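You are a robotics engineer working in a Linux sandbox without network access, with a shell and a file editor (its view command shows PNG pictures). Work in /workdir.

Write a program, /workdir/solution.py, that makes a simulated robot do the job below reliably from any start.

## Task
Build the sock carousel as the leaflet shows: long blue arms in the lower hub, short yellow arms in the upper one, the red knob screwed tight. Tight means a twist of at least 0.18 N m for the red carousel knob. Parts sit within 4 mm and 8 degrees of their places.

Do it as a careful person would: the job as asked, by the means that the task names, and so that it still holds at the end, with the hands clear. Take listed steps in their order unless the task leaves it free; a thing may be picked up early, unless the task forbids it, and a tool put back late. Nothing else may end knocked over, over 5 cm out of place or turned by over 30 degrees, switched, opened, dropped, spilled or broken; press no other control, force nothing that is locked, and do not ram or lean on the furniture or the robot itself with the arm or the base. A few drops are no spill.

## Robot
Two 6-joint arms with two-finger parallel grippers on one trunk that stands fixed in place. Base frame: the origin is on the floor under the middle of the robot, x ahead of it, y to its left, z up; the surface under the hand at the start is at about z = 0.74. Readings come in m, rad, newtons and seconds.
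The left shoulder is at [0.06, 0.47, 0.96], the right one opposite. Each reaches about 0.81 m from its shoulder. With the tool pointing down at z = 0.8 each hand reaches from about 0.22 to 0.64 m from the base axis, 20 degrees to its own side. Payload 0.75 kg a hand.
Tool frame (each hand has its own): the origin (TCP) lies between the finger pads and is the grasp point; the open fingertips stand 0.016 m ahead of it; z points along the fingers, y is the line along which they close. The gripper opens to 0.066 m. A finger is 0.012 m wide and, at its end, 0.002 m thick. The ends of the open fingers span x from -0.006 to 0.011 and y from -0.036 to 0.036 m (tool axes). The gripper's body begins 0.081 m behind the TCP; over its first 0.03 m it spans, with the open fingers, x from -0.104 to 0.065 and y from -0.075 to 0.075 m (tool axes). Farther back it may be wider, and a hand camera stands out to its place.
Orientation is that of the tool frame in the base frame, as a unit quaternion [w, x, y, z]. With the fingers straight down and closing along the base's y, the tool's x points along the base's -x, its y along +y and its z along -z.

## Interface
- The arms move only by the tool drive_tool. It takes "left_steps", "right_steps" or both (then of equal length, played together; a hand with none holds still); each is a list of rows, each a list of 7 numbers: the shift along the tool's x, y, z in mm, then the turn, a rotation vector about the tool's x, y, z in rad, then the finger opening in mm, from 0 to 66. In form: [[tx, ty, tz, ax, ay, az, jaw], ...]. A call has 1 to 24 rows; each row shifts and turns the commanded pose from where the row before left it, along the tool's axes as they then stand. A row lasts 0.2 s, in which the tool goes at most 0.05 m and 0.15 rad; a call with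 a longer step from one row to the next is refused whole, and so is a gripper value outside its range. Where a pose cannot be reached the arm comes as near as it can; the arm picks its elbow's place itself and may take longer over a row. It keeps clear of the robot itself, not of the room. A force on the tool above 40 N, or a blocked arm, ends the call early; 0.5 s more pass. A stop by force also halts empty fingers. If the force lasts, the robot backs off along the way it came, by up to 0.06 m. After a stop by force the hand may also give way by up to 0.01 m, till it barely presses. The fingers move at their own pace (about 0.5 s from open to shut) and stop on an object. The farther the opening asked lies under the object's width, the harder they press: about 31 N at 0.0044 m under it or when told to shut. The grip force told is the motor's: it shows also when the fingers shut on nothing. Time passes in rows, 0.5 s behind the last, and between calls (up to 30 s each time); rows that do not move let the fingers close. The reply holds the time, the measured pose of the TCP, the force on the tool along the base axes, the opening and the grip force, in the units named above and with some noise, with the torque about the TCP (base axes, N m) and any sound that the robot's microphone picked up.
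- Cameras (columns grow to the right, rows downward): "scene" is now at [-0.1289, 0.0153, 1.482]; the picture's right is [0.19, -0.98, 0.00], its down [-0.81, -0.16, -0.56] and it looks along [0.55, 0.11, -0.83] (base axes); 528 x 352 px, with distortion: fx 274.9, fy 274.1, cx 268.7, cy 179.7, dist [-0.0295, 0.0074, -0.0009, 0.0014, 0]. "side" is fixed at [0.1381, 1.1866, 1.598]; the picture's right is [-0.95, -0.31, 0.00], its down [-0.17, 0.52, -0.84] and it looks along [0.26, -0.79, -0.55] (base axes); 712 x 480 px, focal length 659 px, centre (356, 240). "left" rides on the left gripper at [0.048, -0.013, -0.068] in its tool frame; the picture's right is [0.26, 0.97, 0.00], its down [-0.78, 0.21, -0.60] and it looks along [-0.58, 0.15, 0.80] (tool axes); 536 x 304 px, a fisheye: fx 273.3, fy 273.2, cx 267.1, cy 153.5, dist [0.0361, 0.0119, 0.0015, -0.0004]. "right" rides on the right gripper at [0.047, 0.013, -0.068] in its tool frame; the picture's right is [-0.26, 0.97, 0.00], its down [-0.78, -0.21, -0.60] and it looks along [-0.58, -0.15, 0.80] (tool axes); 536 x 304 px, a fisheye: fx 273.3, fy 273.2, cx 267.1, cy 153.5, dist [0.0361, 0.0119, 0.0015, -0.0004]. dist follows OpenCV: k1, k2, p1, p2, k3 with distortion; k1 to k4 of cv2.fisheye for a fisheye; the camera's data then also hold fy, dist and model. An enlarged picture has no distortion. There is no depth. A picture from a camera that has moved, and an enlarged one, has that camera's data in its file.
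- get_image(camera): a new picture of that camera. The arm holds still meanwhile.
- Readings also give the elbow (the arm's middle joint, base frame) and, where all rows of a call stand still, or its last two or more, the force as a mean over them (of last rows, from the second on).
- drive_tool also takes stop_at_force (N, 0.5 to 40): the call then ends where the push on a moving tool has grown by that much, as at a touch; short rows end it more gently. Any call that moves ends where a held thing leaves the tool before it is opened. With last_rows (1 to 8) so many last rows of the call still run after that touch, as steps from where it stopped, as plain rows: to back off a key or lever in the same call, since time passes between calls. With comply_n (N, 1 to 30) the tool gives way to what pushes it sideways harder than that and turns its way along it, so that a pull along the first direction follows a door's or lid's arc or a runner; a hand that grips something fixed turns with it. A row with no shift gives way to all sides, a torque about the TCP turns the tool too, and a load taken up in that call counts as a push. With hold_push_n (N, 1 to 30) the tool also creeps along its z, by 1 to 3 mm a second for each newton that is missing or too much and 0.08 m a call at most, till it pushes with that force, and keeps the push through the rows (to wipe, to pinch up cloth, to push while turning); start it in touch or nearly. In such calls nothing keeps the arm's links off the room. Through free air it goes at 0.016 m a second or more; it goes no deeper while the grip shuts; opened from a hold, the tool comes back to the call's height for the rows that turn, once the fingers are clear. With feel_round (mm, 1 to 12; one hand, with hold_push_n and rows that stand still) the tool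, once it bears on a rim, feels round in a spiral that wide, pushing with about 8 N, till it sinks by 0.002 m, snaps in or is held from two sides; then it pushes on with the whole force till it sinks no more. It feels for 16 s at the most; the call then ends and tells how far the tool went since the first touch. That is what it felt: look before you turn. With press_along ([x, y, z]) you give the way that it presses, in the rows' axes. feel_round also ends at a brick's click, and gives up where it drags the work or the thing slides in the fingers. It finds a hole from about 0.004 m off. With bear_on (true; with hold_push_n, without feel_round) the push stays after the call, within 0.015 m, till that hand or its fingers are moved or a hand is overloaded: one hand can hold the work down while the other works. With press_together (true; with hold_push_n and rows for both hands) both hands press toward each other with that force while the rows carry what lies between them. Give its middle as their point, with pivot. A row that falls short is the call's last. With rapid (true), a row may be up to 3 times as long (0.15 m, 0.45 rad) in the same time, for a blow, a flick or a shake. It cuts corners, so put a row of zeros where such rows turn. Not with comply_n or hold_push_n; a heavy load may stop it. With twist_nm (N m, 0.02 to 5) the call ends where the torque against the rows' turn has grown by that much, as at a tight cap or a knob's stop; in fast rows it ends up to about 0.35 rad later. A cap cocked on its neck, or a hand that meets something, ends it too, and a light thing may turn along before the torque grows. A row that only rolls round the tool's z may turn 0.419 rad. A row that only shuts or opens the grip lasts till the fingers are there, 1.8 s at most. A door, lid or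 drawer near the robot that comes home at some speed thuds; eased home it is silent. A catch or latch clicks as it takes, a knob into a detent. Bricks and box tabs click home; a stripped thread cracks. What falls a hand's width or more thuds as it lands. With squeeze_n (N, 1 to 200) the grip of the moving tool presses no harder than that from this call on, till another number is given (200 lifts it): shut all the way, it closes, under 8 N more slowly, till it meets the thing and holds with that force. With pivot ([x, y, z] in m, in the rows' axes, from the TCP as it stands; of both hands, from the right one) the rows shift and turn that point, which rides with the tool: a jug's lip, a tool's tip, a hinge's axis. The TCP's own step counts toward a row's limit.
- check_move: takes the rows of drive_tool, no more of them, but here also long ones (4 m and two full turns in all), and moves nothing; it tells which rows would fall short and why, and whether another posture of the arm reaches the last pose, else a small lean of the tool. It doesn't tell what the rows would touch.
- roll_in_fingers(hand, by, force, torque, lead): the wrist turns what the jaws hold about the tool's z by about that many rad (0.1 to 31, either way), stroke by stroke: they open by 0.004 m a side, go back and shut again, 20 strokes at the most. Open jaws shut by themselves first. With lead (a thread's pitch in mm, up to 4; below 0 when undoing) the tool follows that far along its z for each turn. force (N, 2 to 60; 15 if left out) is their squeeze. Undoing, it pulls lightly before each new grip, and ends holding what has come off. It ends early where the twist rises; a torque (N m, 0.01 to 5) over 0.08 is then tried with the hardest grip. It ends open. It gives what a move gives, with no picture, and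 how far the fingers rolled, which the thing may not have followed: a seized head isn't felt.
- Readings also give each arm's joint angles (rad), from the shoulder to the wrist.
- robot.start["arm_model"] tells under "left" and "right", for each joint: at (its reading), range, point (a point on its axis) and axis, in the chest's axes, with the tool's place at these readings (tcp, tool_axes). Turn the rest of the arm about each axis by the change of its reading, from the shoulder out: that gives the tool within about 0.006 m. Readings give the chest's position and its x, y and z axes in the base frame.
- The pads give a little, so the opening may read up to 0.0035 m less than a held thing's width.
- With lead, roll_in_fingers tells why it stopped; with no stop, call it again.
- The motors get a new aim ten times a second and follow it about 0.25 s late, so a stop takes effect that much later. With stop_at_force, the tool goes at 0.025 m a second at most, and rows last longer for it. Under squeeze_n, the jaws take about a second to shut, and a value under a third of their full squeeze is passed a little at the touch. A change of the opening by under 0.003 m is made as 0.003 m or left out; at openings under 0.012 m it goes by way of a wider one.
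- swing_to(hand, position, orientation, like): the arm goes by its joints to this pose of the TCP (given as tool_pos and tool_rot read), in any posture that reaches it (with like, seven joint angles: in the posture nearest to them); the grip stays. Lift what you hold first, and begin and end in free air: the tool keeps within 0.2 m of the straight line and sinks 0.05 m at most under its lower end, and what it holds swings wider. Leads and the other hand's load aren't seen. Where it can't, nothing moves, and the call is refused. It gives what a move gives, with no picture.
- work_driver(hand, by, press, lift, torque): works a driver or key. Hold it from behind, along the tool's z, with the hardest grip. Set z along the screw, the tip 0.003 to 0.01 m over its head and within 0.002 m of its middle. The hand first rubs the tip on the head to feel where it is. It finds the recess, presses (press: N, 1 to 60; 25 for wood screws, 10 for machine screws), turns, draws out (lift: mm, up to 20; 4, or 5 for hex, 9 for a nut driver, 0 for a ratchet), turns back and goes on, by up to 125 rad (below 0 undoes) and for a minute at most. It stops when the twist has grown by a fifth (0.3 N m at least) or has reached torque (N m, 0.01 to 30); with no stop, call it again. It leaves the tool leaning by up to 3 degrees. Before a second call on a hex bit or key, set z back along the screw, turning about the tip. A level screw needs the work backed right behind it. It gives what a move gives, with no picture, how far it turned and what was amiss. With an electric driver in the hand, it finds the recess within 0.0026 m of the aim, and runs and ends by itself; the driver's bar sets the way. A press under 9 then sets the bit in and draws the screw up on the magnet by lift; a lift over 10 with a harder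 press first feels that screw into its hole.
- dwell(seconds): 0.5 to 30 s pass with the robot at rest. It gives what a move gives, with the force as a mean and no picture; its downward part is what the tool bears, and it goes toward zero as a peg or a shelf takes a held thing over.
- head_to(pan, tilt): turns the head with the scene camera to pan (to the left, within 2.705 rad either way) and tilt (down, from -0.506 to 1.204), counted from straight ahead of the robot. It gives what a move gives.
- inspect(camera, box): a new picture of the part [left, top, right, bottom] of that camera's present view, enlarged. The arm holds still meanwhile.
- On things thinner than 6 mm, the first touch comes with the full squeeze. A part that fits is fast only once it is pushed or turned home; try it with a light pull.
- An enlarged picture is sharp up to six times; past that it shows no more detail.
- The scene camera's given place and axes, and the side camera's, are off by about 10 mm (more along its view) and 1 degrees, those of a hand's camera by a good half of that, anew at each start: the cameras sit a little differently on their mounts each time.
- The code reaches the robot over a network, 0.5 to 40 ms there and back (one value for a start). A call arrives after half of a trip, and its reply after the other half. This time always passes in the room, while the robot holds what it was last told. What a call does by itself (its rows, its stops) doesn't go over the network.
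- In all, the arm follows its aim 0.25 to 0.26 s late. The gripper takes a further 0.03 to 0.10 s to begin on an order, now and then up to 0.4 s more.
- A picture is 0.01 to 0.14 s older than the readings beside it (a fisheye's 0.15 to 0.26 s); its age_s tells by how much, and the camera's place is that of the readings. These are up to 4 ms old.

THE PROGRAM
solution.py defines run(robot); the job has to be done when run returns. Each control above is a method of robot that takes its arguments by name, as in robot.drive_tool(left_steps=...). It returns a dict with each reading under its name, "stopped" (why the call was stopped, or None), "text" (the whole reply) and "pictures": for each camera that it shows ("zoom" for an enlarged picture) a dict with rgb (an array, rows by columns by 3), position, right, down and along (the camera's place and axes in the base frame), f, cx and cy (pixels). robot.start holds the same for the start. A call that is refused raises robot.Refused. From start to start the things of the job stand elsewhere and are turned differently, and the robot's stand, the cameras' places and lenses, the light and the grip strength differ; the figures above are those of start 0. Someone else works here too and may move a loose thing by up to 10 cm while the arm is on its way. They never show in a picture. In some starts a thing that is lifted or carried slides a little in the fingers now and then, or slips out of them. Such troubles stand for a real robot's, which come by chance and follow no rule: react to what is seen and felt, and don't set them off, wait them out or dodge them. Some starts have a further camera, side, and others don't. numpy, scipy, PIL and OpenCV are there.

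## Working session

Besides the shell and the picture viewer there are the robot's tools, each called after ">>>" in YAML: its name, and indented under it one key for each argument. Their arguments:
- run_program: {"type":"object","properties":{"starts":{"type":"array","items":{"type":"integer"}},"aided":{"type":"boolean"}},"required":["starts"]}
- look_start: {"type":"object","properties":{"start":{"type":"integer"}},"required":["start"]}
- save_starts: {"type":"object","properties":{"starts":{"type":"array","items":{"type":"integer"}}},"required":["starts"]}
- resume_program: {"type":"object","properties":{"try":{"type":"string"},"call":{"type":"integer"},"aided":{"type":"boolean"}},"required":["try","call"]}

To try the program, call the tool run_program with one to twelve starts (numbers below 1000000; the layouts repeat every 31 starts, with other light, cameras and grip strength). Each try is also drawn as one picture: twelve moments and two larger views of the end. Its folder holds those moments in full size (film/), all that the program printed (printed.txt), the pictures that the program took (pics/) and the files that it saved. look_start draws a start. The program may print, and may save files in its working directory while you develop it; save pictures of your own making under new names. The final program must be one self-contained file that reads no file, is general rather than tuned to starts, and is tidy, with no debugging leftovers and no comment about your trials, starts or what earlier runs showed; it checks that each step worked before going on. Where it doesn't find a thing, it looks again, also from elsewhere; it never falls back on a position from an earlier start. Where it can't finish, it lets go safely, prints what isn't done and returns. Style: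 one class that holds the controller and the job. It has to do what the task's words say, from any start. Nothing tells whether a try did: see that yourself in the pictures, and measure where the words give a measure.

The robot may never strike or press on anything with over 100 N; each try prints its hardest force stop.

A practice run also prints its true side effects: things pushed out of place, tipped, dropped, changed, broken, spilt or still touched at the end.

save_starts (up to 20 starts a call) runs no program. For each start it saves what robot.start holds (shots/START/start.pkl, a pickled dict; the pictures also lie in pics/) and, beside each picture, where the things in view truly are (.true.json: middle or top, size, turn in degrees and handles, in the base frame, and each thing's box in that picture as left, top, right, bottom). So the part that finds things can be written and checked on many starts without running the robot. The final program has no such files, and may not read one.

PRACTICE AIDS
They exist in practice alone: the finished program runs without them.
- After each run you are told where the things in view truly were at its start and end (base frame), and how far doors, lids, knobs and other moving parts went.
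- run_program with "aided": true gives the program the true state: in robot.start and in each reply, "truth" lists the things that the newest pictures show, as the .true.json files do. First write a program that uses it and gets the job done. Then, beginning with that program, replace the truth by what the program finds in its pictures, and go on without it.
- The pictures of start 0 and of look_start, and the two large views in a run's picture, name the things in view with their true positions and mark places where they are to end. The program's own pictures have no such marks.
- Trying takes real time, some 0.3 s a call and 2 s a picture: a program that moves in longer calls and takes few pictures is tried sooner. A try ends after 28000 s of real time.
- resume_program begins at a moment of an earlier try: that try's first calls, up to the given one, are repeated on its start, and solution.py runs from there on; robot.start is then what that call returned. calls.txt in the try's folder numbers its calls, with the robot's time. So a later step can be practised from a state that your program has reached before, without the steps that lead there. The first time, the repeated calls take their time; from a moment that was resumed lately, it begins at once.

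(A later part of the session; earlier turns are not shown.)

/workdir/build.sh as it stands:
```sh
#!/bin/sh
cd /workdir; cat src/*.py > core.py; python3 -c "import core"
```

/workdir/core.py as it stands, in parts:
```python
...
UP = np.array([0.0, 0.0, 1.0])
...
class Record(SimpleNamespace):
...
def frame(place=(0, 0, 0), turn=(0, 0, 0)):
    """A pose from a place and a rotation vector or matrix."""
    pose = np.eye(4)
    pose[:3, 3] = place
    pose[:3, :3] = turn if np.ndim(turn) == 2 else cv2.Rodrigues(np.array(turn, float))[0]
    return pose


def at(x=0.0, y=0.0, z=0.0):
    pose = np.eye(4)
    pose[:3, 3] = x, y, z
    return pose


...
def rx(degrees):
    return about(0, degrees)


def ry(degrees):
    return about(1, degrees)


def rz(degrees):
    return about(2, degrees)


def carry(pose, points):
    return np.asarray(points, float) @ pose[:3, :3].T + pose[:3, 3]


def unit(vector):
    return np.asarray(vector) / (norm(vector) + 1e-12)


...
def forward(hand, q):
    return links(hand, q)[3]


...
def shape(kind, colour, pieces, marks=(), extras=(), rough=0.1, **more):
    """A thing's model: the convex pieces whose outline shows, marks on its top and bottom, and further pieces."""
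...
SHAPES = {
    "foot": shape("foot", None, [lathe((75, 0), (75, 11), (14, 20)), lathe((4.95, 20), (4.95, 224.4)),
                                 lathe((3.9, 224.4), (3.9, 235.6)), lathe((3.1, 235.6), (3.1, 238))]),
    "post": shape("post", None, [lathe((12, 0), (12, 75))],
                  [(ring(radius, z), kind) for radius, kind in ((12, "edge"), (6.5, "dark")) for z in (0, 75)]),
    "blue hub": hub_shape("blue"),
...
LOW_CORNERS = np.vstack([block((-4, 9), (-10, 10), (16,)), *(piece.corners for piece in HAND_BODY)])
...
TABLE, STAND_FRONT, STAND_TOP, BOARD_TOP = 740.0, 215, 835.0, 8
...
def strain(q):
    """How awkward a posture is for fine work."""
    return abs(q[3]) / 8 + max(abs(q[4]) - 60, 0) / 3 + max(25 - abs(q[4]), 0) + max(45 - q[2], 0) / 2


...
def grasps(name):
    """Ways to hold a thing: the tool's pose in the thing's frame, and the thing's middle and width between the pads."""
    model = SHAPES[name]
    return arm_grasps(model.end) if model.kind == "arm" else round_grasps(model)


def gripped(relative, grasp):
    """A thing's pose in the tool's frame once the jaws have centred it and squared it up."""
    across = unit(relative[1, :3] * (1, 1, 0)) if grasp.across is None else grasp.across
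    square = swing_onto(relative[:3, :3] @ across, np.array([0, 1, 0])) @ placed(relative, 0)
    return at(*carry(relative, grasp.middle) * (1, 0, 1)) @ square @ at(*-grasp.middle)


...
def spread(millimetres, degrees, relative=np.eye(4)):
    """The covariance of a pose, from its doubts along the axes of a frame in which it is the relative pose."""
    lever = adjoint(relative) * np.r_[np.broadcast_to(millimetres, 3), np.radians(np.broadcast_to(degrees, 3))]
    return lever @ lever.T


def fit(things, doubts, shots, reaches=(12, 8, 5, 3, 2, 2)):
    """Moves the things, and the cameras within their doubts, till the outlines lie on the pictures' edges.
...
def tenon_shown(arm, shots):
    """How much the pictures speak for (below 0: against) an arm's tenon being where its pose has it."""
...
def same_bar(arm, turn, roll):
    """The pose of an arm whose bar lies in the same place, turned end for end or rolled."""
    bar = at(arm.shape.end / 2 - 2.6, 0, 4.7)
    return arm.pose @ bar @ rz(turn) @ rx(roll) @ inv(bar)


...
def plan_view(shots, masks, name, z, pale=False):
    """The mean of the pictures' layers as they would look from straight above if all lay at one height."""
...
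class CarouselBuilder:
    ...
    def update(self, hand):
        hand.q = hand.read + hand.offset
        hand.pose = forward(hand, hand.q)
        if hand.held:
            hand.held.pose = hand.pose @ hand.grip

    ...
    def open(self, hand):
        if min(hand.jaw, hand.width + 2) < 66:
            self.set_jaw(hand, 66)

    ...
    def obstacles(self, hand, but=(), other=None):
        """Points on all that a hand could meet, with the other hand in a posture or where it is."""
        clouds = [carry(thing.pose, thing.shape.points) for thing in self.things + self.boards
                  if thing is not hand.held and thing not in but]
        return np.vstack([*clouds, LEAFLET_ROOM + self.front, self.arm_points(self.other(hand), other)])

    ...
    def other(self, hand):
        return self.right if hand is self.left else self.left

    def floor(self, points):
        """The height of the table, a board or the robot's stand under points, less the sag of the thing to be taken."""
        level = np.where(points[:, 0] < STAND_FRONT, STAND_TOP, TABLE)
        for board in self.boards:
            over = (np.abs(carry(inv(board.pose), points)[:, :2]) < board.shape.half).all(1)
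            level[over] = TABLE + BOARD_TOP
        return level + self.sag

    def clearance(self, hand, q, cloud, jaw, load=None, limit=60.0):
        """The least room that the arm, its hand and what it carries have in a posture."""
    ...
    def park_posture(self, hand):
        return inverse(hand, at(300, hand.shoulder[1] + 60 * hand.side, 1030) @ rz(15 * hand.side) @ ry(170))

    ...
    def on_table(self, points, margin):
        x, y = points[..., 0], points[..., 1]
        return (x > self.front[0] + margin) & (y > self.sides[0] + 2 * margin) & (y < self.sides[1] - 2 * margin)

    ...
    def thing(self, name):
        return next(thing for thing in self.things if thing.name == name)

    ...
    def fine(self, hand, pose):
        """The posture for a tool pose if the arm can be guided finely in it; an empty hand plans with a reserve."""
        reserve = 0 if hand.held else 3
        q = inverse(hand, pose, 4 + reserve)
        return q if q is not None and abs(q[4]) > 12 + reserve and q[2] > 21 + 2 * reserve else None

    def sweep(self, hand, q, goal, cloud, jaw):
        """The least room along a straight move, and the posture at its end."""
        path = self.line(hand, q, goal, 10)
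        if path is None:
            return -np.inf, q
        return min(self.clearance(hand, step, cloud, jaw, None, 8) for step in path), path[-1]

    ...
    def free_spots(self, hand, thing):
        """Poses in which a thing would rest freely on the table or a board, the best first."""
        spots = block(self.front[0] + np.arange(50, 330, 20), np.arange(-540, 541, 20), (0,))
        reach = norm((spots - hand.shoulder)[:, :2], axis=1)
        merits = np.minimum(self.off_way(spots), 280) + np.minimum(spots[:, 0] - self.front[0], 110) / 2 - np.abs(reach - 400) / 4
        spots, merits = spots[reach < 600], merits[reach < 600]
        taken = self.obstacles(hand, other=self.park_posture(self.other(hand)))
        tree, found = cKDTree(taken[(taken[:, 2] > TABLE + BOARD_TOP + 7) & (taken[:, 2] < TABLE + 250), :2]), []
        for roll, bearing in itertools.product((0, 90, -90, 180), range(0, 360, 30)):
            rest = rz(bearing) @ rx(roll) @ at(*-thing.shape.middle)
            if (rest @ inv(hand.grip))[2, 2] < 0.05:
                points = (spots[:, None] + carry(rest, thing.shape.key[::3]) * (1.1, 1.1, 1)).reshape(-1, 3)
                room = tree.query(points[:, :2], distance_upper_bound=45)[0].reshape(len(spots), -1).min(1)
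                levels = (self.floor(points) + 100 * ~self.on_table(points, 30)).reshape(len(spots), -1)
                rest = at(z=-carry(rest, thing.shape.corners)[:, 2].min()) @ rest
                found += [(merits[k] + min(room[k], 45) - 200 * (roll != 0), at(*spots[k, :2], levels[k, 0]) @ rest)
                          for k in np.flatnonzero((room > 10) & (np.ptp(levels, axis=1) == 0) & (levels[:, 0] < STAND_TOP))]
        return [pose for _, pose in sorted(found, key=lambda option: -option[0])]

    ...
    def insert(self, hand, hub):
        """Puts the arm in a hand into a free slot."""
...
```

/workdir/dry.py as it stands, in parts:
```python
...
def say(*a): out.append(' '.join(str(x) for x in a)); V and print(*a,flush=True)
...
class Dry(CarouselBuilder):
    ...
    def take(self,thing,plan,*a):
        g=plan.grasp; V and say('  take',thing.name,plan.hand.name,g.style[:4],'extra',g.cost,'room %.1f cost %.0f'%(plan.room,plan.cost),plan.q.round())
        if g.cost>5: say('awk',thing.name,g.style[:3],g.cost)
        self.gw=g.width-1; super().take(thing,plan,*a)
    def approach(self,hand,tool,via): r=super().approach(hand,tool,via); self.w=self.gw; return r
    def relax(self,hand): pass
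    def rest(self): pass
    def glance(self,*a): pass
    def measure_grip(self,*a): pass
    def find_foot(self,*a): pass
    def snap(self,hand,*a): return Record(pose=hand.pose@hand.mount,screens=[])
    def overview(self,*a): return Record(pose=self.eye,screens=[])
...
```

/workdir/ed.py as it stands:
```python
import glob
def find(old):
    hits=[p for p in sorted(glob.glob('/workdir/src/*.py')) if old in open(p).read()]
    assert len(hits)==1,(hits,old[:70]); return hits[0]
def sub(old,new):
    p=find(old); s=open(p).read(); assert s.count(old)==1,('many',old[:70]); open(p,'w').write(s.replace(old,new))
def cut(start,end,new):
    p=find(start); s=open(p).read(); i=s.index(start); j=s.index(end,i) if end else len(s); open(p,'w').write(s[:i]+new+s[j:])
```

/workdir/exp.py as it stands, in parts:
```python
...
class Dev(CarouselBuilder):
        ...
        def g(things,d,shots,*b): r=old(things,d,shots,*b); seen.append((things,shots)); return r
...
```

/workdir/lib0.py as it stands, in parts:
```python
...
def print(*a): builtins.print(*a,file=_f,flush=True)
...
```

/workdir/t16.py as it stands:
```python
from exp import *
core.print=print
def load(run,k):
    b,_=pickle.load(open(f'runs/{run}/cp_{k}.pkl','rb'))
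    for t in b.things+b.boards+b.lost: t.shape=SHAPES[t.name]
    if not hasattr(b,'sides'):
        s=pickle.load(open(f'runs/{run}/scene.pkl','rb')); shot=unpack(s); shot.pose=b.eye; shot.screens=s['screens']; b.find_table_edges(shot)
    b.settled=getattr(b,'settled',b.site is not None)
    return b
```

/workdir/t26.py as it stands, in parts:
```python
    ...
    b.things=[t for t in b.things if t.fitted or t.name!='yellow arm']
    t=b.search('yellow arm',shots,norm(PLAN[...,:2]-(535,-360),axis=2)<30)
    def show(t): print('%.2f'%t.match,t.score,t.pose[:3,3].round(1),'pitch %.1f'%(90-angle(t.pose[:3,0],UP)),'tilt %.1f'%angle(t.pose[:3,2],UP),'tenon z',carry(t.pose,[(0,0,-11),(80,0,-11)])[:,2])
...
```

```bash
cd /workdir && sed -i 's/    def relax(self,hand): pass/    def relax(self,hand): pass\n    def held_up(self,hand): return False/' dry.py && sed -i 's/t=b.search(/t=CarouselBuilder.search(b,/' t26.py; export OMP_NUM_THREADS=1; (python3 dry.py 028_start70:0 028_start62:0 > d1.txt 2>&1 &) ; python3 t26.py 1322 1325;  python3 dry.py 028_start73:0 028_start74:0 > d2.txt 2>&1; sleep 20; cat d1.txt d2.txt
```

```text
0.83 155.1015625 [ 574.7 -380.4  745.9] pitch 5.3 tilt 94.6 tenon z [746.78 754.2 ]
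-30 0.93 211.7508544921875 [ 574.7 -379.9  744.7] pitch 5.0 tilt 79.7 tenon z [742.69 749.69]
-20 0.92 206.8539276123047 [ 574.8 -379.9  744.3] pitch 5.0 tilt 79.5 tenon z [742.32 749.33]
-10 0.93 213.71424865722656 [ 574.7 -379.9  744.8] pitch 5.0 tilt 79.8 tenon z [742.82 749.8 ]
0 0.93 211.50210571289062 [ 574.6 -379.9  744.9] pitch 5.0 tilt 80.0 tenon z [742.97 749.94]
10 0.83 152.4311065673828 [ 574.7 -380.3  745.9] pitch 5.3 tilt 94.4 tenon z [746.7  754.13]
20 0.83 155.15579223632812 [ 574.7 -380.3  745.9] pitch 5.3 tilt 94.7 tenon z [746.78 754.21]
30 0.84 158.97232055664062 [ 574.8 -380.4  746.1] pitch 5.3 tilt 94.6 tenon z [747.02 754.44]
028_start70 195s 134MB [21, 13, 11, 4, 32, 6, 3, 5, 3, 4, 15, 17, 23, 17, 12, 4, 4, 0, 0, 0] swings 291 site [553.  87.] [423. 104.] edge 81 [515, 679]; PUT knob [452. 400. 748.]; HO blue arm; turnb92; HO yellow arm; HO yellow arm; turny70; HO yellow arm; HO yellow arm; HO yellow arm; turny-20
028_start62 138s 134MB [13, 17, 14, 3, 4, 10, 5, 8, 5, 5, 11, 5, 5, 7, 13, 6, 4, 1, 1, 0] swings 289 site [396.  43.] [387.  72.] edge 81 [515, 633]; PUT knob [456. 520. 740.]; HO yellow arm; awk yellow arm (46, 4.7, 15) 20.0; turny48; turny-144; HO yellow arm; turny-36
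028_start73 177s 135MB [23, 4, 4, 15, 17, 3, 18, 17, 4, 14, 6, 8, 4, 5, 18, 13, 4, 0, 0, 0] swings 292 site [506. -51.] [ 437. -112.] edge 81 [693, 519]; PUT spool [ 466. -520.  740.]; HO blue arm; HO blue arm; HO blue arm; turnb-133; HO blue arm; turny171; HO yellow arm; turny-4
028_start74 186s 135MB [20, 14, 13, 16, 5, 4, 8, 29, 3, 4, 3, 18, 17, 6, 15, 5, 4, 0, 0, 0] swings 298 site [529.  75.] [435. 112.] edge 81 [518, 692]; PUT knob [484. 540. 740.]; PUT blue arm [481. 454. 752.]; HO blue arm; turnb-105; HO blue arm; HO yellow arm; HO yellow arm; turny-66; HO yellow arm
```

```bash
cd /workdir && cat src/35_search.py src/60_finding.py
```

```text
# ---------------------------------------------------------------------------- searching

PLAN = np.dstack([*np.mgrid[250:820:2.0, -620:700:2.0], np.zeros((285, 660))])


def silhouette(shot, screens):
    mask = np.zeros(shot.size[::-1], np.float32)
    for pose, piece, _ in screens:
        corners = carry(pose, piece.corners)
        if carry(inv(shot.pose), corners)[:, 2].min() > 10:
            hull = cv2.convexHull(np.clip(pixels(shot, corners) * 16, -1e5, 1e5).astype(np.int32))
            cv2.fillConvexPoly(mask, hull, 1, shift=4)
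    return mask


def unexplained(shot, things):
    """1 where a picture shows neither the robot nor one of the things."""
    mask = (shot.rgb.max(2) > 0) * (1 - silhouette(shot, shot.screens + screens_of(things)))
    return cv2.erode(mask, np.ones((5, 5)), borderValue=0)


def merit(thing, doubt, shots, masks):
    """Fits a thing, and tells how much of the pictures it then explains."""
    model, shots = thing.shape, [Record(**vars(shot)) for shot in shots]
    fit([thing], [doubt], shots, (10, 7, 5, 3, 2))
    if model.kind in ("board", "foot"):
        return thing.score
    area, tint = 1e-9, 0
    for shot, mask in zip(shots, masks):
        covers = (mask * silhouette(shot, screens_of([thing])[:model.shown])) > 0
        grain = (norm((thing.pose - shot.pose)[:3, 3]) / shot.f) ** 2
        area += covers.sum() * grain
        tint += np.minimum(layer(shot, model.colour or "tinted")[covers], 0.6).sum() * grain
    if model.colour:
        return (tint - 0.15 * area) * thing.match
    wrong = max(tint / area - 0.3, 0) * 3
    thing.match -= wrong
    return thing.score - 500 * wrong


def tenon_shown(arm, shots):
    """How much the pictures speak for (below 0: against) an arm's tenon being where its pose has it."""
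    points, colour, total = carry(arm.pose, block((-2, 2), (0,), range(-5, -18, -3))), arm.shape.colour, 0
    for shot in shots:
        spots = pixels(shot, points)
        seen = inside(shot, spots) & (sample(shot.rgb, spots[None])[0].max(1) > 0)
        seen &= ~covered(shot.pose[:3, 3], points, shot.screens + screens_of([arm])[:1], colour)
        total += (np.minimum(sample(layer(shot, colour), spots[None])[0], 0.5) - 0.25)[seen].sum()
    return total


def same_bar(arm, turn, roll):
    """The pose of an arm whose bar lies in the same place, turned end for end or rolled."""
    bar = at(arm.shape.end / 2 - 2.6, 0, 4.7)
    return arm.pose @ bar @ rz(turn) @ rx(roll) @ inv(bar)


def right_way_round(thing, shots):
    """Of all ways in which a thing can fill about the same room, the one that the pictures bear out best."""
    kind, middle = thing.shape.kind, at(*thing.shape.middle)
    if kind == "arm":
        poses = [same_bar(thing, turn, roll) for turn, roll in itertools.product((0, 180), (0, 90, 180, 270))]
    elif kind == "knob":
        poses = [thing.pose, thing.pose @ middle @ rx(180) @ inv(middle)]
    else:
        return thing
    trials = [Record(**{**vars(thing), "pose": pose}) for pose in poses]
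    for trial in trials:
        views = [Record(**vars(shot)) for shot in shots]
        fit([trial], [spread(3, (8, 2, 2) if kind == "arm" else 4)], views, (10, 7, 5, 3, 2))
        trial.merit = tenon_shown(trial, views) + 8 * trial.match if kind == "arm" else trial.match
    return max(trials, key=lambda trial: trial.merit)


def plan_view(shots, masks, name, z, pale=False):
    """The mean of the pictures' layers as they would look from straight above if all lay at one height."""
    total, count = 0, 0.5
    for shot, mask in zip(shots, masks):
        spots = pixels(shot, PLAN + z * UP)
        seen, view = sample(mask, spots), sample(layer(shot, name, 1), spots)
        seen *= 1 - sample(layer(shot, "tinted"), spots) * pale
        usual = 0 if name in COLOURS else np.median(view[seen > 0.5])
        total, count = total + seen * (view - usual), count + seen
    return np.float32(total / count)


def stencil(length, width, rounding, rim, turn):
    """A filter for a rounded rectangle against the rim round it."""
    steps = np.arange(-(np.hypot(length, width) // 4 + rim), np.hypot(length, width) // 4 + rim + 1) * 2
    local = np.abs(carry(rz(-turn), block(steps, steps, (0,)))[:, :2]) - (length / 2, width / 2) + rounding
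    outside = norm(np.maximum(local, 0), axis=1) + np.minimum(local.max(1), 0) - rounding
    body, ring_round = np.clip(0.5 - outside / 2, 0, 1), np.clip(rim / 2 + 0.5 - np.abs(outside - 1 - rim / 2), 0, 1)
    return np.float32(body / body.sum() - ring_round / ring_round.sum()).reshape(len(steps), -1)


def blobs(shots, masks, sign, region, count):
    """The poses in a region at which the pictures show a sign most clearly."""
    best, poses = np.full(PLAN.shape[:2], -np.inf), np.zeros((*PLAN.shape[:2], 2))
    filters = [sign.polarity * stencil(*sign.outline, turn) for turn in sign.turns]
    for z in sign.heights:
        view = plan_view(shots, masks, sign.layer, TABLE + z, sign.pale)
        for turn, kernel in zip(sign.turns, filters):
            response = cv2.filter2D(view, -1, kernel)
            poses[response > best] = TABLE + z, turn
            best = np.maximum(best, response)
    best[~region], found = -np.inf, []
    for _ in range(count):
        index = np.unravel_index(best.argmax(), best.shape)
        found.append(at(*PLAN[index][:2], poses[index][0]) @ rz(poses[index][1]))
        best[(np.abs(carry(inv(found[-1]), PLAN)[..., :2]) < np.array(sign.outline[:2]) / 2 + 10).all(-1)] = -np.inf
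    return found


def signs(model):
    """What gives a thing away from above, with the poses that it may then have; the usual ones come first."""
    def sign(name, outline, heights, anchor, rests=(np.eye(4),), turns=(0,), polarity=1, count=2, trust=1.0):
        return Record(layer=name, outline=outline, heights=heights, turns=turns, polarity=polarity, count=count, trust=trust,
                      poses=[rest @ at(*-np.array(anchor)) for rest in rests], pale=name == "light" and polarity > 0)

    if model.kind == "board":
        return [sign("wood", (260, 250, 0, 16), [8], 8 * UP, turns=range(-15, 16, 3), count=1)]
    if model.kind == "foot":
        return [sign("light", (150, 150, 75, 20), [10], 10 * UP, polarity=-1)]
    if model.kind == "arm":
        rests = [rz(turn) @ rx(roll) for turn in (0, 180) for roll in (0, 90, -90, 180)]
        return [sign(model.colour, (model.end + 5, 10, 0, 8), [8, 20, 32, 41], (model.end / 2 - 2.6, 0, 4.7), rests,
                     range(0, 180, 4), count=3)]
    fallen = [ry(180)] + [rz(turn) @ ry(SIDE_TILTS[model.kind]) for turn in range(0, 360, 30)]
    if model.colour:
        width = max(HOLDS[model.kind].values())
        rests = [rz(turn) for turn in (range(0, 72, 9) if model.kind == "hub" else (0,))]
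        return [sign(model.colour, (width, width, width / 2, 10), [20], 16 * UP, rests),
                sign(model.colour, (width, width, width / 2, 10), [20], model.middle, fallen, count=1, trust=0.7)]
    found = [sign("white", (10, 10, 5, 5), model.height + np.array([0, 8]), model.height * UP, polarity=-1, count=3)]
    for name, polarity in ("light", 1), ("tinted", -1):
        if model.kind == "post":
            found.append(sign(name, (75, 22, 0, 10), [12, 20], model.middle, [ry(-90)], range(-90, 90, 10), polarity, 3))
        else:
            found.append(sign(name, (46, 46, 23, 10), [24], model.middle, fallen, polarity=polarity))
    return found

    # ------------------------------------------------------------------------ finding

    def seat_on_floor(self, thing, eye):
        """Slides a thing along the line of sight till it rests on the table, a board or a rack."""
        for _ in range(2):
            points = carry(thing.pose, thing.shape.points)
            drop = (points[:, 2] - self.floor(points)).min()
            if thing.shape.kind == "arm" and thing.pose[2, 2] > 0.9 and any(self.on_rack(thing, board) for board in self.boards):
                drop = thing.pose[2, 3] - TABLE - RAIL_TOP
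            ray = points.mean(0) - eye
            thing.pose = at(*-ray * drop / ray[2]) @ thing.pose

    def on_rack(self, arm, board):
        x, y, _ = carry(inv(board.pose) @ arm.pose, [(0, 0, 0), (arm.shape.end, 0, 0)]).T
        return x.min() < 21 and x.max() > 63 and abs(y.mean()) < 100

    def search(self, name, shots, region):
        """The pose in which a thing that is not yet known fits the pictures best."""
        model, known = SHAPES[name], screens_of(self.things + self.boards)
        masks, found = [unexplained(shot, self.things) for shot in shots], []
        views = [Record(**{**vars(shot), "screens": shot.screens + known}) for shot in shots]
        shifts = np.vstack([grid(9, 3) + (0, 0, z) for z in ((-4, 0, 4) if len(shots) > 1 else (0,))])
        doubts = [spread((8, 8, 2), (0.2, 0.2, 3))] if model.kind in ("board", "foot") else [spread(5, 0.7), spread(5, 8)]
        groups = [slice(None)] + [slice(k, k + 1) for k in range(len(shots)) if len(shots) > 1]
        for group, sign in itertools.product(groups, signs(model)):
            for blob in blobs(shots[group], masks[group], sign, region, sign.count):
                trials = [Record(name=name, shape=model, pose=blob @ pose, fitted=False, task=None, arms={}, proud=0)
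                          for pose in sign.poses]
                for trial in trials:
                    if len(shots[group]) == 1 and model.kind != "board":
                        self.seat_on_floor(trial, shots[group][0].pose[:3, 3])
                    scores = slide(trial, views, shifts, 2.5)
                    trial.pose, trial.score = at(*shifts[scores.argmax()]) @ trial.pose, scores.max()
                for trial, doubt in itertools.product(sorted(trials, key=lambda trial: -trial.score)[:4], doubts):
                    found.append(Record(**vars(trial)))
                    found[-1].merit = merit(found[-1], doubt, views, masks) * sign.trust
                    if not self.on_table(carry(found[-1].pose, model.middle), 5):
                        found[-1].merit, found[-1].match = -np.inf, 0
                best = max(found, key=lambda trial: trial.merit)
                if best.match > 0.7:
                    break
            if best.match > 0.7:
                break
        best = right_way_round(best, views)
        for shot in shots:
            shot.layers.clear()
        return best

    def area(self, side):
        """Where on the table the things of a side (1 is left, 0 the middle) may be."""
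        x, y = PLAN[..., 0] - self.front[0], PLAN[..., 1] - self.front[1]
        return self.on_table(PLAN, 10) & (x < np.where(np.abs(y) < 290, 400, 440)) & (y * side > 0 if side else np.abs(y) < 200)

    def on_table(self, points, margin):
        x, y = points[..., 0], points[..., 1]
        return (x > self.front[0] + margin) & (y > self.sides[0] + 2 * margin) & (y < self.sides[1] - 2 * margin)

    def first_look(self):
        """Finds everything roughly with the scene camera."""
        self.things, self.boards, self.sightings = [], [], []
        self.note(self.robot.head_to(pan=self.daring * self.random.normal() / 200, tilt=0.87))
        self.rest()
        self.eye = camera_pose(self.robot.get_image(camera="scene")["pictures"]["scene"])
        shot = self.overview(TABLE_VIEW)
        self.boards = [self.search(hand.name + " board", [shot], self.area(hand.side)) for hand in self.hands]
        self.find_table_edges(shot)
        self.foot = self.search("foot", [shot], self.area(0))
        self.things = [self.foot]
        for hand in self.hands:
            for name in PARTS[hand.name]:
                self.things.append(self.search(name, [shot], self.area(hand.side)))
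        return shot

    def find_table_edges(self, shot):
        middle = np.mean([board.pose[:3, 3] for board in self.boards], 0)
        view = plan_view([shot], [unexplained(shot, [])], "white", TABLE)
        profile = np.median(view[:, np.abs(PLAN[0, :, 1] - middle[1]) < 420], 1)
        rises = np.flatnonzero((profile[3:] - profile[:-3] > 0.07) & (PLAN[3:, 0, 0] < middle[0] - 165))
        self.front = np.array([PLAN[rises[-1] + 1, 0, 0] if len(rises) else middle[0] - 190, middle[1], TABLE])
        profile = np.median(view[np.abs(PLAN[:, 0, 0] - self.front[0] - 210) < 190], 0)
        dark = PLAN[0, profile < -0.3, 1] - middle[1]
        self.sides = middle[1] + np.array([dark[dark < -540].max(initial=-620), dark[dark > 540].min(initial=620)])

    def calibrate_all(self, shot):
        """Calibrates both hands on the hubs and the foot, then the scene camera on the same things."""
        foot, marks = self.foot, [self.foot, self.thing("blue hub"), self.thing("yellow hub")]
        rough, key = [mark.pose[:3, 3] for mark in marks], self.foot.shape.key
        foot.place = Record(pose=foot.pose, flat=True)
        for hand, hub in zip(self.hands, marks[1:]):
            self.calibrate_on(hand, hub)
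            for points, span, rise in (key[key[:, 2] < 60], 230, 50), (key[key[:, 2] > 150], 150, 30):
                view = self.look(hand, carry(foot.pose, points), span, heading(hand.shoulder - foot.pose[:3, 3]), rise, 30)
                if view and self.locate(foot, view, 35, doubt=(8, 0.5)) > 0.5:
                    self.record(foot, view)
            self.calibrate()
            foot.pose = foot.place.pose
            self.park(hand)
        for mark in marks:
            mark.pose = mark.place.pose
        shot.pose, shot.doubt = at(*np.mean([mark.pose[:3, 3] for mark in marks] - np.array(rough), 0)) @ shot.pose, (15, 1.5)
        fit(marks, [spread(0.3, 0.1)] * 3, [shot], (20, 14, 10, 6, 4, 3, 2))
        if min(mark.match for mark in marks) < 0.5 - self.daring / 50:
            raise RuntimeError("the hands' cameras and the scene camera disagree")
        self.eye = shot.pose
        self.find_table_edges(shot)

    def thing(self, name):
        return next(thing for thing in self.things if thing.name == name)

    def loose(self, hand):
        return [thing for thing in self.things if thing.name in PARTS[hand.name] and not thing.fitted]

    def survey(self, hand):
        """Finds the board and the loose parts of a hand's side in pictures from three places."""
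        board, loose = self.boards[self.hands.index(hand)], self.loose(hand)
        points = np.vstack([carry(board.pose, board.shape.solids[0].corners)]
                           + [carry(thing.pose, thing.shape.key[:6]) for thing in loose if thing.match > 0.6])
        shots = [self.overview(points, 60)]
        shots += [self.look(hand, points, 300, bearing * hand.side, rise, 40, 170) for bearing, rise in ((180, 85), (90, 50))]
        self.interpret(hand, [shot for shot in shots if shot])
        return shots

    def interpret(self, hand, shots):
        board, loose = self.boards[self.hands.index(hand)], self.loose(hand)
        self.things = [thing for thing in self.things if thing not in loose]
        self.boards.remove(board)
        board = self.search(board.name, shots, self.area(hand.side))
        self.boards.insert(self.hands.index(hand), board)
        shots[0].doubt, flat = (5, 0.1), spread(5, (0.5, 0.5, 3))
        fit([board], [flat], shots, (10, 7, 5, 3, 2))
        shots[0].doubt = (1, 0.05)
        for thing in loose:
            self.things.append(self.search(thing.name, shots, self.area(hand.side)))
        good = [thing for thing in self.loose(hand) if thing.match > 0.5]
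        fit([board, *good], [flat] + [spread(3, 3)] * len(good), shots, (5, 3, 2, 2))

    def examine(self, thing):
        """Finds a loose part afresh in two close pictures; False if it is no longer there."""
        middle, points = carry(thing.pose, thing.shape.middle), carry(thing.pose, thing.shape.key)
        hand = self.nearest_first(thing)[0]
        home, span = heading(hand.shoulder - middle), 110 + 1.2 * thing.shape.radius
        side = home + wrap(heading(thing.pose[:3, 0]) + 90 - home, 180) if thing.shape.kind == "arm" else home
        screens = screens_of([other for other in self.things + self.boards if other is not thing])
        self.open(hand)
        shots = [self.look(hand, points, span, bearing + self.daring * self.random.normal(), rise, 25, screens=screens)
                 for bearing, rise in ((side, 42), (home, 88))]
        shots = [shot for shot in shots if shot]
        self.things.remove(thing)
        self.sag = 0
        found = self.search(thing.name, shots, norm(PLAN[..., :2] - middle[:2], axis=2) < 30) if shots else None
        self.things.append(thing)
        thing.match = found.match if found else 0
        if thing.match > 0.55:
            thing.pose = found.pose
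        return thing.match > 0.55

    def views_of_table(self):
        """Sets of pictures that together show the whole table, with the region that each is good for."""
        yield [self.overview(TABLE_VIEW)], self.area(1) | self.area(0) | self.area(-1)
        for hand, y in (self.left, 330), (self.right, -330), (self.left, 110), (self.right, -110):
            middle = self.front + (170, y, 0)
            points = block((-150, 150), (-130, 130), (0,)) + middle
            shots = [self.look(hand, points, 300, bearing * hand.side, rise, 40, 170) for bearing, rise in ((180, 85), (90, 50))]
            self.park(hand)
            if any(shots):
                yield list(filter(None, shots)), (np.abs(PLAN - middle)[..., :2] < 190).all(-1) & self.on_table(PLAN, 10)

    def found_on_table(self, thing):
        """Looks all over the table for a lost part."""
        for hand in self.hands:
            self.park(hand)
        for shots, region in self.views_of_table():
            found = self.search(thing.name, shots, region)
            if found.match > 0.5:
                thing.pose = found.pose
                self.things.append(thing)
                there = self.examine(thing)
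                self.things.remove(thing)
                if there:
                    return True
        return False

    def find_again(self, thing):
        """Looks for a lost part in the place it was being fitted to, then all over the table, then there again."""
        if not (thing.task and self.confirm(thing)):
            if self.found_on_table(thing):
                thing.task = None
            elif not (thing.task and self.confirm(thing)):
                raise RuntimeError("the %s is nowhere to be seen" % thing.name)
        self.lost.remove(thing)
        self.things.append(thing)
        if thing.fitted:
            self.restack(self.foot)
```

```bash
cd /workdir && cat > e29c.py <<'EOF'
from ed import *
cut('def right_way_round(thing, shots):','def plan_view(','''def refitted(thing, pose, shots):
    """A copy of a thing, fitted to the pictures from a pose on."""
    trial, views = Record(**{**vars(thing), "pose": pose}), [Record(**vars(shot)) for shot in shots]
    arm = thing.shape.kind == "arm"
    fit([trial], [spread(3, (8, 2, 2) if arm else 4)], views, (10, 7, 5, 3, 2))
    trial.merit = 8 * trial.match + (tenon_shown(trial, views) if arm else 0)
    return trial


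def right_way_round(thing, shots):
    """Of all ways in which a thing can fill about the same room, the one that the pictures bear out best."""
    if thing.shape.kind == "knob":
        middle = at(*thing.shape.middle)
        poses = thing.pose, thing.pose @ middle @ rx(180) @ inv(middle)
        return max((refitted(thing, pose, shots) for pose in poses), key=lambda trial: trial.merit)
    if thing.shape.kind == "arm":
        poses = [same_bar(thing, turn, roll) for turn, roll in itertools.product((0, 180), (0, 90, 180, 270))]
        best = max((refitted(thing, pose, shots) for pose in poses), key=lambda trial: trial.merit)
        rolled = [refitted(best, same_bar(best, 0, roll), shots) for roll in (-10, 10)]
        return max([best, *rolled], key=lambda trial: trial.match + 0.03 * (trial is best))
    return thing


''')
EOF
python3 e29c.py && ./build.sh && OMP_NUM_THREADS=1 python3 t26.py 1322 1325 | head -1; cat t19.py; cat t16.py; grep -n "cannot be handed" -B12 runs/028*/log.txt | grep -E "plan|PRINT|jaw" | cut -c1-220
```

```text
0.93 213.30117797851562 [ 574.6 -380.   744.9] pitch 5.0 tilt 80.0 tenon z [742.99 749.97]
"replay surveys"
from t16 import *
import resource,glob,re
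def truth(run):
    return from_truth(tru.things(int(run.split('start')[1])%31))
def replay(run):
    b=load(run,0); T=truth(run); out=[]; t0=time.process_time()
    for t in b.things: t.fitted=t.name=='foot'
    for h in b.hands:
        D=pickle.load(open(f'/workdir/runs/{run}/survey_{h.name}.pkl','rb')); shots=[unpack(d) for d in D]
        for s,d in zip(shots,D): s.screens=d['screens']
        CarouselBuilder.search=CarouselBuilder.search; b.__class__=CarouselBuilder; b.interpret(h,shots)
        pairs=[]
        for t in b.loose(h):
            c=carry(t.pose,t.shape.middle); U=[u for u in T if u.name==t.name]
            u=min(U,key=lambda u:norm(np.array(u.truth['centre'])*1000-c),default=None)
            if u and norm(c-np.array(u.truth['centre'])*1000)<25: pairs.append((t,u,c-np.array(u.truth['centre'])*1000))
            elif t.match<.7 or t.name!='knob' or t.pose[2,2]<.9: out.append('%s? %s m%.2f tilt %.0f'%(t.name,c.round(),t.match,angle(t.pose[:3,2],UP)))
        d=np.median([p[2] for p in pairs],0)
        for t,u,e in pairs:
            dy=wrap(heading(t.pose[:3,0])-u.truth['yaw'])*(t.shape.kind=='arm'); dt=angle(t.pose[:3,2],UP)-u.truth['tilt']
            if norm(e-d)>3.5 or abs(dy)>8 or abs(dt)>8 or t.match<.65: out.append('%s %s e%.0f dy%.0f dt%.0f m%.2f'%(t.name,u.truth['centre'],norm(e-d),dy,dt,t.match))
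    print(run,'%.0fs %dMB'%(time.process_time()-t0,resource.getrusage(0).ru_maxrss//1024),'; '.join(out),flush=True)
    pickle.dump((b,0),open(f'runs/{run}/cp_new.pkl','wb'))
for r in sys.argv[1:]: replay(r)
from exp import *
core.print=print
def load(run,k):
    b,_=pickle.load(open(f'runs/{run}/cp_{k}.pkl','rb'))
    for t in b.things+b.boards+b.lost: t.shape=SHAPES[t.name]
    if not hasattr(b,'sides'):
        s=pickle.load(open(f'runs/{run}/scene.pkl','rb')); shot=unpack(s); shot.pose=b.eye; shot.screens=s['screens']; b.find_table_edges(shot)
    b.settled=getattr(b,'settled',b.site is not None)
    return b
runs/028_start64/log.txt-450-plan yellow arm [ 515. -206.  769.] ('right', 'left', (46, 4.7, -30, 0), (72, 4.7, 60, 0), 'room 6.0 cost 47', array([ 33.,  52.,  77., -29.,  27.,  53.])) 11.6s
runs/028_start64/log.txt-456-  jaw right (0, 200) 6.8 33.5 [ 0.1  0.3 -0.3]
runs/028_start64/log.txt:458:PRINT Setback: the yellow arm cannot be handed over. ['add_arm', 'fetch', 'hand_over', 'meeting']
runs/028_start71/log.txt-446-plan yellow arm [ 580. -193.  773.] ('right', 'left', (46, 4.7, -45, 180), (72, 4.7, 30, 180), 'room 1.4 cost 57', array([ 33.,  60.,  69., -66.,  24., -91.])) 8.6s
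runs/028_start71/log.txt-454-  jaw right (0, 200) 6.9 33.0 [1.2 0.1 0.3]
runs/028_start71/log.txt:456:PRINT Setback: the yellow arm cannot be handed over. ['add_arm', 'fetch', 'hand_over', 'meeting']
runs/028_start74/log.txt-1105-  jaw right (0, 200) 6.8 33.3 [1.2 0.4 0.8]
runs/028_start74/log.txt:1108:PRINT Setback: the yellow arm cannot be handed over. ['add_arm', 'fetch', 'hand_over', 'meeting']
```

```bash
cd /workdir && python3 - <<'EOF'
s=open('dry.py').read()
s=s.replace("""self.gw=g.width-1; super().take(thing,plan,*a)""","""self.gw=g.width-1; super().take(thing,plan,*a)
        if os.environ.get('P') and thing.name!='foot':
            h=plan.hand; r=self.random.normal; h.grip=at(r()*1.3,0,r()*1.3)@ry(r()*2)@h.grip; self.update(h)
    def meeting(self,g,t,later,margin=10):
        if margin<10: say('margin',margin)
        return super().meeting(g,t,later,margin)
    def leaves_room(self,h,task):
        r=super().leaves_room(h,task); r or say('NOROOM',h.held.name); return r""")
open('dry.py','w').write(s)
EOF
export OMP_NUM_THREADS=1 P=1; (python3 dry.py 028_start64:10 028_start71:10 028_start74:10 028_start68:0 > d1.txt 2>&1 &) ; python3 dry.py 028_start63:0 028_start76:0 028_start64:0 > d2.txt 2>&1; cat d1.txt d2.txt
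```

```text
028_start64 53s 138MB [20, 5, 4, 5, 6, 7, 4, 0, 0, 0] swings 131 HO yellow arm; margin 7.5; margin 5.0; turny-16; awk yellow arm (38, 4.7, 15) 20.0; turny-52; turny-52; turny-144; turny17
028_start71 101s 138MB [14, 13, 17, 19, 19, 4, 13, 0, 1, 1] swings 158 HO yellow arm; HO yellow arm; turny-68; HO yellow arm; turny-72; HO yellow arm; turny-72; HO yellow arm; HO knob
028_start74 72s 138MB [3, 17, 17, 6, 18, 5, 4, 0, 1, 0] swings 141 HO yellow arm; HO yellow arm; turny-65; HO yellow arm; turny15
028_start63 123s 138MB [12, 15, 14, 3, 4, 6, 7, 19, 3, 5, 16] swings 197 site [511.  84.] [437. 112.] edge 81 [519, 693]; PUT knob [466. 520. 740.]; turnb-147; HO blue arm; HO yellow arm; HO yellow arm; margin 7.5; turny-20; PRINT Setback: the hub cannot be turned. ['add_arm', 'insert', 'turn_hub']; PRINT Setback: no place to put the yellow arm down. ['recover', 'empty_hands', 'put_down']; PRINT Setback: no place to put the yellow arm down. ['recover', 'empty_hands', 'put_down']; PRINT Setback: no place to put the yellow arm down. ['recover', 'empty_hands', 'put_down']; PRINT Setback: no place to put the yellow arm down. ['recover', 'empty_hands', 'put_down']; FAILED at 12 too many setbacks
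028_start76 53s 138MB [38, 4, 5] swings 66 site [585. -22.] [ 445. -120.] edge 81 [704, 520]; PUT spool [ 474. -540.  740.]; PUT yellow arm [ 506. -506.  744.]; PUT yellow hub [ 554. -520.  740.]; PRINT Setback: no place to put the blue arm down. ['add_arm', 'fetch', 'move_aside', 'put_down']; PRINT Setback: no place to put the blue arm down. ['recover', 'empty_hands', 'put_down']; PRINT Setback: no place to put the blue arm down. ['recover', 'empty_hands', 'put_down']; PRINT Setback: no place to put the blue arm down. ['recover', 'empty_hands', 'put_down']; PRINT Setback: no place to put the blue arm down. ['recover', 'empty_hands', 'put_down']; FAILED at 4 too many setbacks
028_start64 133s 138MB [14, 14, 12, 4, 4, 6, 12, 7, 4, 6, 18, 6, 5, 5, 6, 7, 4, 0, 0, 0] swings 283 site [481. -37.] [385.  64.] edge 81 [520, 625]; PUT knob [454. 540. 740.]; turnb165; HO yellow arm; margin 7.5; turny-17; awk yellow arm (38, 4.7, 15) 20.0; turny-52; turny-52; turny-72; turny4
```

```bash
cd /workdir && cat > t27.py <<'EOF'
from dry import *
for run in sys.argv[1:]:
    b=load(run,'dry'); b.robot=Record(Refused=Refused); b.daring=0
    h=[h for h in b.hands if h.held][0]; t=h.held; g=h.grasp
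    print(run,h.name,t.name,g.style[:4],g.style[5],'grip axes',h.grip[:3,:3].round(2).tolist(),h.grip[:3,3].round(1))
    cloud=b.obstacles(h,other=b.park_posture(b.other(h)))
    S=b.free_spots(h,t); st=dict(nofine=0,strain=0,clear=0,sweep=0,ok=0); cl=[]
    for pose in S:
        q=b.fine(h,at(z=4)@pose@inv(h.grip))
        if q is None: st['nofine']+=1
        elif strain(q)>=40: st['strain']+=1
        elif (c:=b.clearance(h,q,cloud,h.width,None,8))<=.5: st['clear']+=1; cl.append(c)
        elif (c:=b.sweep(h,q,at(z=46)@forward(h,q),cloud,min(66,h.width+11))[0])<=2: st['sweep']+=1; cl.append(c)
        else: st['ok']+=1
    print(len(S),st,np.percentile(cl,[0,50,100]) if cl else '')
EOF
OMP_NUM_THREADS=1 python3 t27.py 028_start63 028_start76
```

```text
028_start63 left yellow arm (72, 4.7, 60, 0) -11 grip axes [[-0.51, -0.0, 0.86], [-0.0, 1.0, 0.0], [-0.86, -0.0, -0.51]] [34.4  0.  77.4]
1959 {'nofine': 1227, 'strain': 0, 'clear': 732, 'sweep': 0, 'ok': 0} [-137.2   -35.69   -7.66]
028_start76 left blue arm (63, 4.7, 30, 0) -16.866025403784437 grip axes [[-0.87, -0.49, -0.0], [-0.0, -0.0, 1.0], [-0.49, 0.87, 0.0]] [62.1 -4.7 41.8]
1083 {'nofine': 735, 'strain': 0, 'clear': 348, 'sweep': 0, 'ok': 0} [-78.2  -47.3   -2.32]
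```

```bash
cd /workdir && cat > e29d.py <<'EOF'
from ed import *
sub('''def gripped(relative, grasp):''','''def attitudes(model, grip):
    """Poses in which a held thing can meet a level top, tipped as little as the hand's body needs, and their costs."""
    for roll in 0, 90, -90, 180:
        level = rx(roll) @ at(*-model.middle)
        fingers = (level @ inv(grip))[:3, 2]
        for tip in (0, 10, 20, 35) if fingers[2] < 0.05 else ():
            rest = frame(turn=unit(np.cross(UP, fingers)) * np.radians(tip)) @ level
            heights = carry(rest @ inv(grip), LOW_CORNERS)[:, 2]
            lowest = min(carry(rest, model.corners)[:, 2].min(), heights[:4].min())
            if heights[4:].min() > lowest + 2:
                yield at(z=-lowest) @ rest, 200 * (roll != 0) + 4 * tip
                break


def gripped(relative, grasp):''')
cut('''        for roll, bearing in itertools.product((0, 90, -90, 180), range(0, 360, 30)):
            rest = rz(bearing)''','''        return [pose for _, pose in sorted(found''','''        for (attitude, cost), bearing in itertools.product(attitudes(thing.shape, hand.grip), range(0, 360, 30)):
            rest = rz(bearing) @ attitude
            points = (spots[:, None] + carry(rest, thing.shape.key[::3]) * (1.1, 1.1, 1)).reshape(-1, 3)
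            room = tree.query(points[:, :2], distance_upper_bound=45)[0].reshape(len(spots), -1).min(1)
            levels = (self.floor(points) + 100 * ~self.on_table(points, 30)).reshape(len(spots), -1)
            found += [(merits[k] + min(room[k], 45) - cost, at(*spots[k, :2], levels[k, 0]) @ rest)
                      for k in np.flatnonzero((room > 10) & (np.ptp(levels, axis=1) == 0) & (levels[:, 0] < STAND_TOP))]
''')
EOF
python3 e29d.py && ./build.sh && OMP_NUM_THREADS=1 python3 t27.py 028_start63 028_start76; python3 - <<'EOF'
import sys; sys.path.insert(0,'/workdir')
from core import *
import collections
for n in ('post','blue hub','spool','cover','knob','blue arm','yellow arm'):
    c=collections.Counter()
    for g in grasps(n):
        a=list(attitudes(SHAPES[n],g.grip)); c[min([x[1] for x in a],default=None)]+=1
    print(n,len(grasps(n)),dict(c))
    if 'arm' not in n: print('   ',sorted({g.style for g in grasps(n) if not list(attitudes(SHAPES[n],g.grip))}), 'styles',len({g.style for g in grasps(n)}))
print(sorted({g.style for g in grasps('knob')}))
EOF
```

```text
028_start63 left yellow arm (72, 4.7, 60, 0) -11 grip axes [[-0.51, -0.0, 0.86], [-0.0, 1.0, 0.0], [-0.86, -0.0, -0.51]] [34.4  0.  77.4]
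2220 {'nofine': 853, 'strain': 0, 'clear': 510, 'sweep': 16, 'ok': 841} [-49.85 -22.01   1.86]
028_start76 left blue arm (63, 4.7, 30, 0) -16.866025403784437 grip axes [[-0.87, -0.49, -0.0], [-0.0, -0.0, 1.0], [-0.49, 0.87, 0.0]] [62.1 -4.7 41.8]
1060 {'nofine': 482, 'strain': 0, 'clear': 96, 'sweep': 6, 'ok': 476} [-19.04  -4.79   1.67]
post 1608 {0: 1032, 40: 168, 280: 24, 240: 16, 200: 320, 80: 48}
    [] styles 67
blue hub 1632 {0: 768, 40: 96, 80: 216, 140: 168, 280: 24, 240: 16, 200: 344}
    [] styles 68
spool 1272 {0: 912, 40: 144, 80: 144, 280: 6, 240: 4, 200: 14, 140: 48}
    [] styles 53
cover 816 {0: 384, 40: 48, 80: 96, 140: 96, 340: 2, 280: 10, 240: 8, 200: 172}
    [] styles 34
knob 1128 {0: 384, 40: 48, 80: 120, 140: 144, 340: 10, 240: 24, 200: 372, 280: 26}
    [] styles 47
blue arm 3396 {0: 1612, 40: 201, 80: 275, 140: 756, 200: 480, 240: 72}
yellow arm 2658 {0: 1292, 40: 161, 80: 119, 140: 660, 200: 372, 240: 54}
[(3, 70, 11), (3, 80, 6), (3, 80, 11), (3, 90, 6), (3, 90, 11), (3, 115, 6), (3, 115, 11), (3, 140, 6), (3, 140, 11), (3, 165, 6), (3, 165, 11), (3, 180, 6), (3, 180, 11), (20, -65, 6), (20, -65, 11), (20, -30, 6), (20, -30, 11), (20, -15, 6), (20, -15, 11), (20, 0, 6), (20, 0, 11), (20, 15, 6), (20, 15, 11), (20, 25, 6), (20, 25, 11), (20, 32, 6), (20, 32, 11), (20, 40, 6), (20, 40, 11), (20, 50, 6), (20, 50, 11), (20, 62, 6), (20, 62, 11), (20, 70, 6), (20, 70, 11), (20, 80, 6), (20, 80, 11), (20, 90, 6), (20, 90, 11), (20, 115, 6), (20, 115, 11), (20, 140, 6), (20, 140, 11), (20, 165, 6), (20, 165, 11), (20, 180, 6), (20, 180, 11)]
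```

```bash
cd /workdir && ls runs/027*/cp_new.pkl; export OMP_NUM_THREADS=1 P=1; (python3 dry.py 028_start63:0 $(ls -d runs/027* | head -3 | sed 's/runs.//') > d1.txt 2>&1 &) ; timeout 570 python3 dry.py 028_start76:0 $(ls -d runs/027* | sed -n 4,6p | sed 's/runs.//') > d2.txt 2>&1; cat d1.txt d2.txt
```

```text
runs/027_start24/cp_new.pkl
runs/027_start75/cp_new.pkl
028_start76 144s 137MB [37, 4, 4, 6, 18, 18, 4, 5, 4, 6, 3, 4, 6, 5, 4, 10, 4, 0, 0, 0] swings 291 site [585. -22.] [ 445. -120.] edge 81 [704, 520]; PUT spool [ 474. -540.  740.]; PUT yellow arm [ 517. -502.  761.]; PUT yellow hub [ 634. -540.  740.]; PUT blue arm [417. 479. 759.]; HO blue arm; HO blue arm; turnb70; turnb72; turny7
Traceback (most recent call last):
  File "/workdir/dry.py", line 68, in <module>
    for r in sys.argv[1:]: r,_,tag=r.partition(':'); dry(r,tag or 'new')
                                                     ~~~^^^^^^^^^^^^^^^^
  File "/workdir/dry.py", line 60, in dry
    b=load(run,tag); b.__class__=Dry; b.robot=Record(Refused=Refused); b.sag=0; b.troubles=(RuntimeError,); b.site=getattr(b,'site',None); [setattr(t,'proud',0) for t in b.things]; out.clear(); t0=time.process_time(); T=[]
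  File "/workdir/t16.py", line 4, in load
    b,_=pickle.load(open(f'runs/{run}/cp_{k}.pkl','rb'))
                    ~~~~^^^^^^^^^^^^^^^^^^^^^^^^^^^^^^^
FileNotFoundError: [Errno 2] No such file or directory: 'runs/027_start65/cp_new.pkl'
```

```bash
cd /workdir && ls runs/027*/cp_0.pkl | sed 's/runs.//;s/.cp_0.pkl/:0/' | tr '\n' ' '; export OMP_NUM_THREADS=1 P=1; L=$(ls runs/027*/cp_0.pkl | sed 's/runs.//;s/.cp_0.pkl/:0/'); timeout 570 python3 dry.py $(echo "$L" | sed -n 4,6p) > d2.txt 2>&1; cat d1.txt d2.txt
```

```text
027_start22:0 027_start24:0 027_start49:0 027_start65:0 027_start66:0 027_start67:0 027_start69:0 027_start72:0 027_start75:0 028_start63 165s 135MB [11, 14, 13, 3, 4, 6, 7, 18, 3, 4, 15, 19, 19, 11, 12, 4, 3, 0, 0, 0] swings 314 site [511.  84.] [437. 112.] edge 81 [519, 693]; PUT knob [466. 520. 740.]; turnb-147; HO blue arm; HO yellow arm; HO yellow arm; margin 7.5; turny-20; PRINT Setback: the hub cannot be turned. ['add_arm', 'insert', 'turn_hub']; PUT yellow arm [445. 384. 769.]; turny52; HO yellow arm; HO yellow arm; HO yellow arm; turny-4
Traceback (most recent call last):
  File "/workdir/dry.py", line 68, in <module>
    for r in sys.argv[1:]: r,_,tag=r.partition(':'); dry(r,tag or 'new')
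                                                     ~~~^^^^^^^^^^^^^^^^
  File "/workdir/dry.py", line 60, in dry
    b=load(run,tag); b.__class__=Dry; b.robot=Record(Refused=Refused); b.sag=0; b.troubles=(RuntimeError,); b.site=getattr(b,'site',None); [setattr(t,'proud',0) for t in b.things]; out.clear(); t0=time.process_time(); T=[]
  File "/workdir/t16.py", line 4, in load
    b,_=pickle.load(open(f'runs/{run}/cp_{k}.pkl','rb'))
                    ~~~~^^^^^^^^^^^^^^^^^^^^^^^^^^^^^^^
FileNotFoundError: [Errno 2] No such file or directory: 'runs/027_start22/cp_new.pkl'
027_start65 149s 170MB [12, 11, 13, 8, 4, 3, 9, 6, 5, 3, 12, 15, 15, 4, 16, 5, 7, 0, 0, 0] swings 292 site [528. 113.] [435. 128.] edge 81 [507, 705]; turnb101; PRINT Setback: the spool is held the wrong way. ['add_round', 'onto_rod']; PUT spool [ 464. -420.  740.]; HO yellow arm; HO yellow arm; HO yellow arm; HO yellow arm; turny-25
027_start66 177s 172MB [21, 16, 13, 5, 9, 4, 6, 21, 3, 4, 8, 18, 18, 12, 13, 3, 4, 0, 1, 0] swings 310 site [468.  72.] [433. 112.] edge 81 [517, 690]; PUT knob [462. 520. 740.]; PUT blue arm [408. 517. 745.]; turnb-127; HO blue arm; HO yellow arm; HO yellow arm; margin 7.5; HO yellow arm; margin 7.5; HO yellow arm; HO yellow arm; turny14
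027_start67 141s 193MB [9, 13, 11, 2, 6, 3, 5, 5, 3, 3, 4, 15, 15, 18, 20, 4, 5, 0, 0, 0] swings 291 site [573.  79.] [437. 112.] edge 81 [520, 693]; turnb36; turnb36; PRINT Setback: no free slot is within reach. ['add_arm', 'insert']; PUT blue arm [516. 549. 763.]; turnb124; HO yellow arm; HO yellow arm; turny97; HO yellow arm; turny72; HO yellow arm
```

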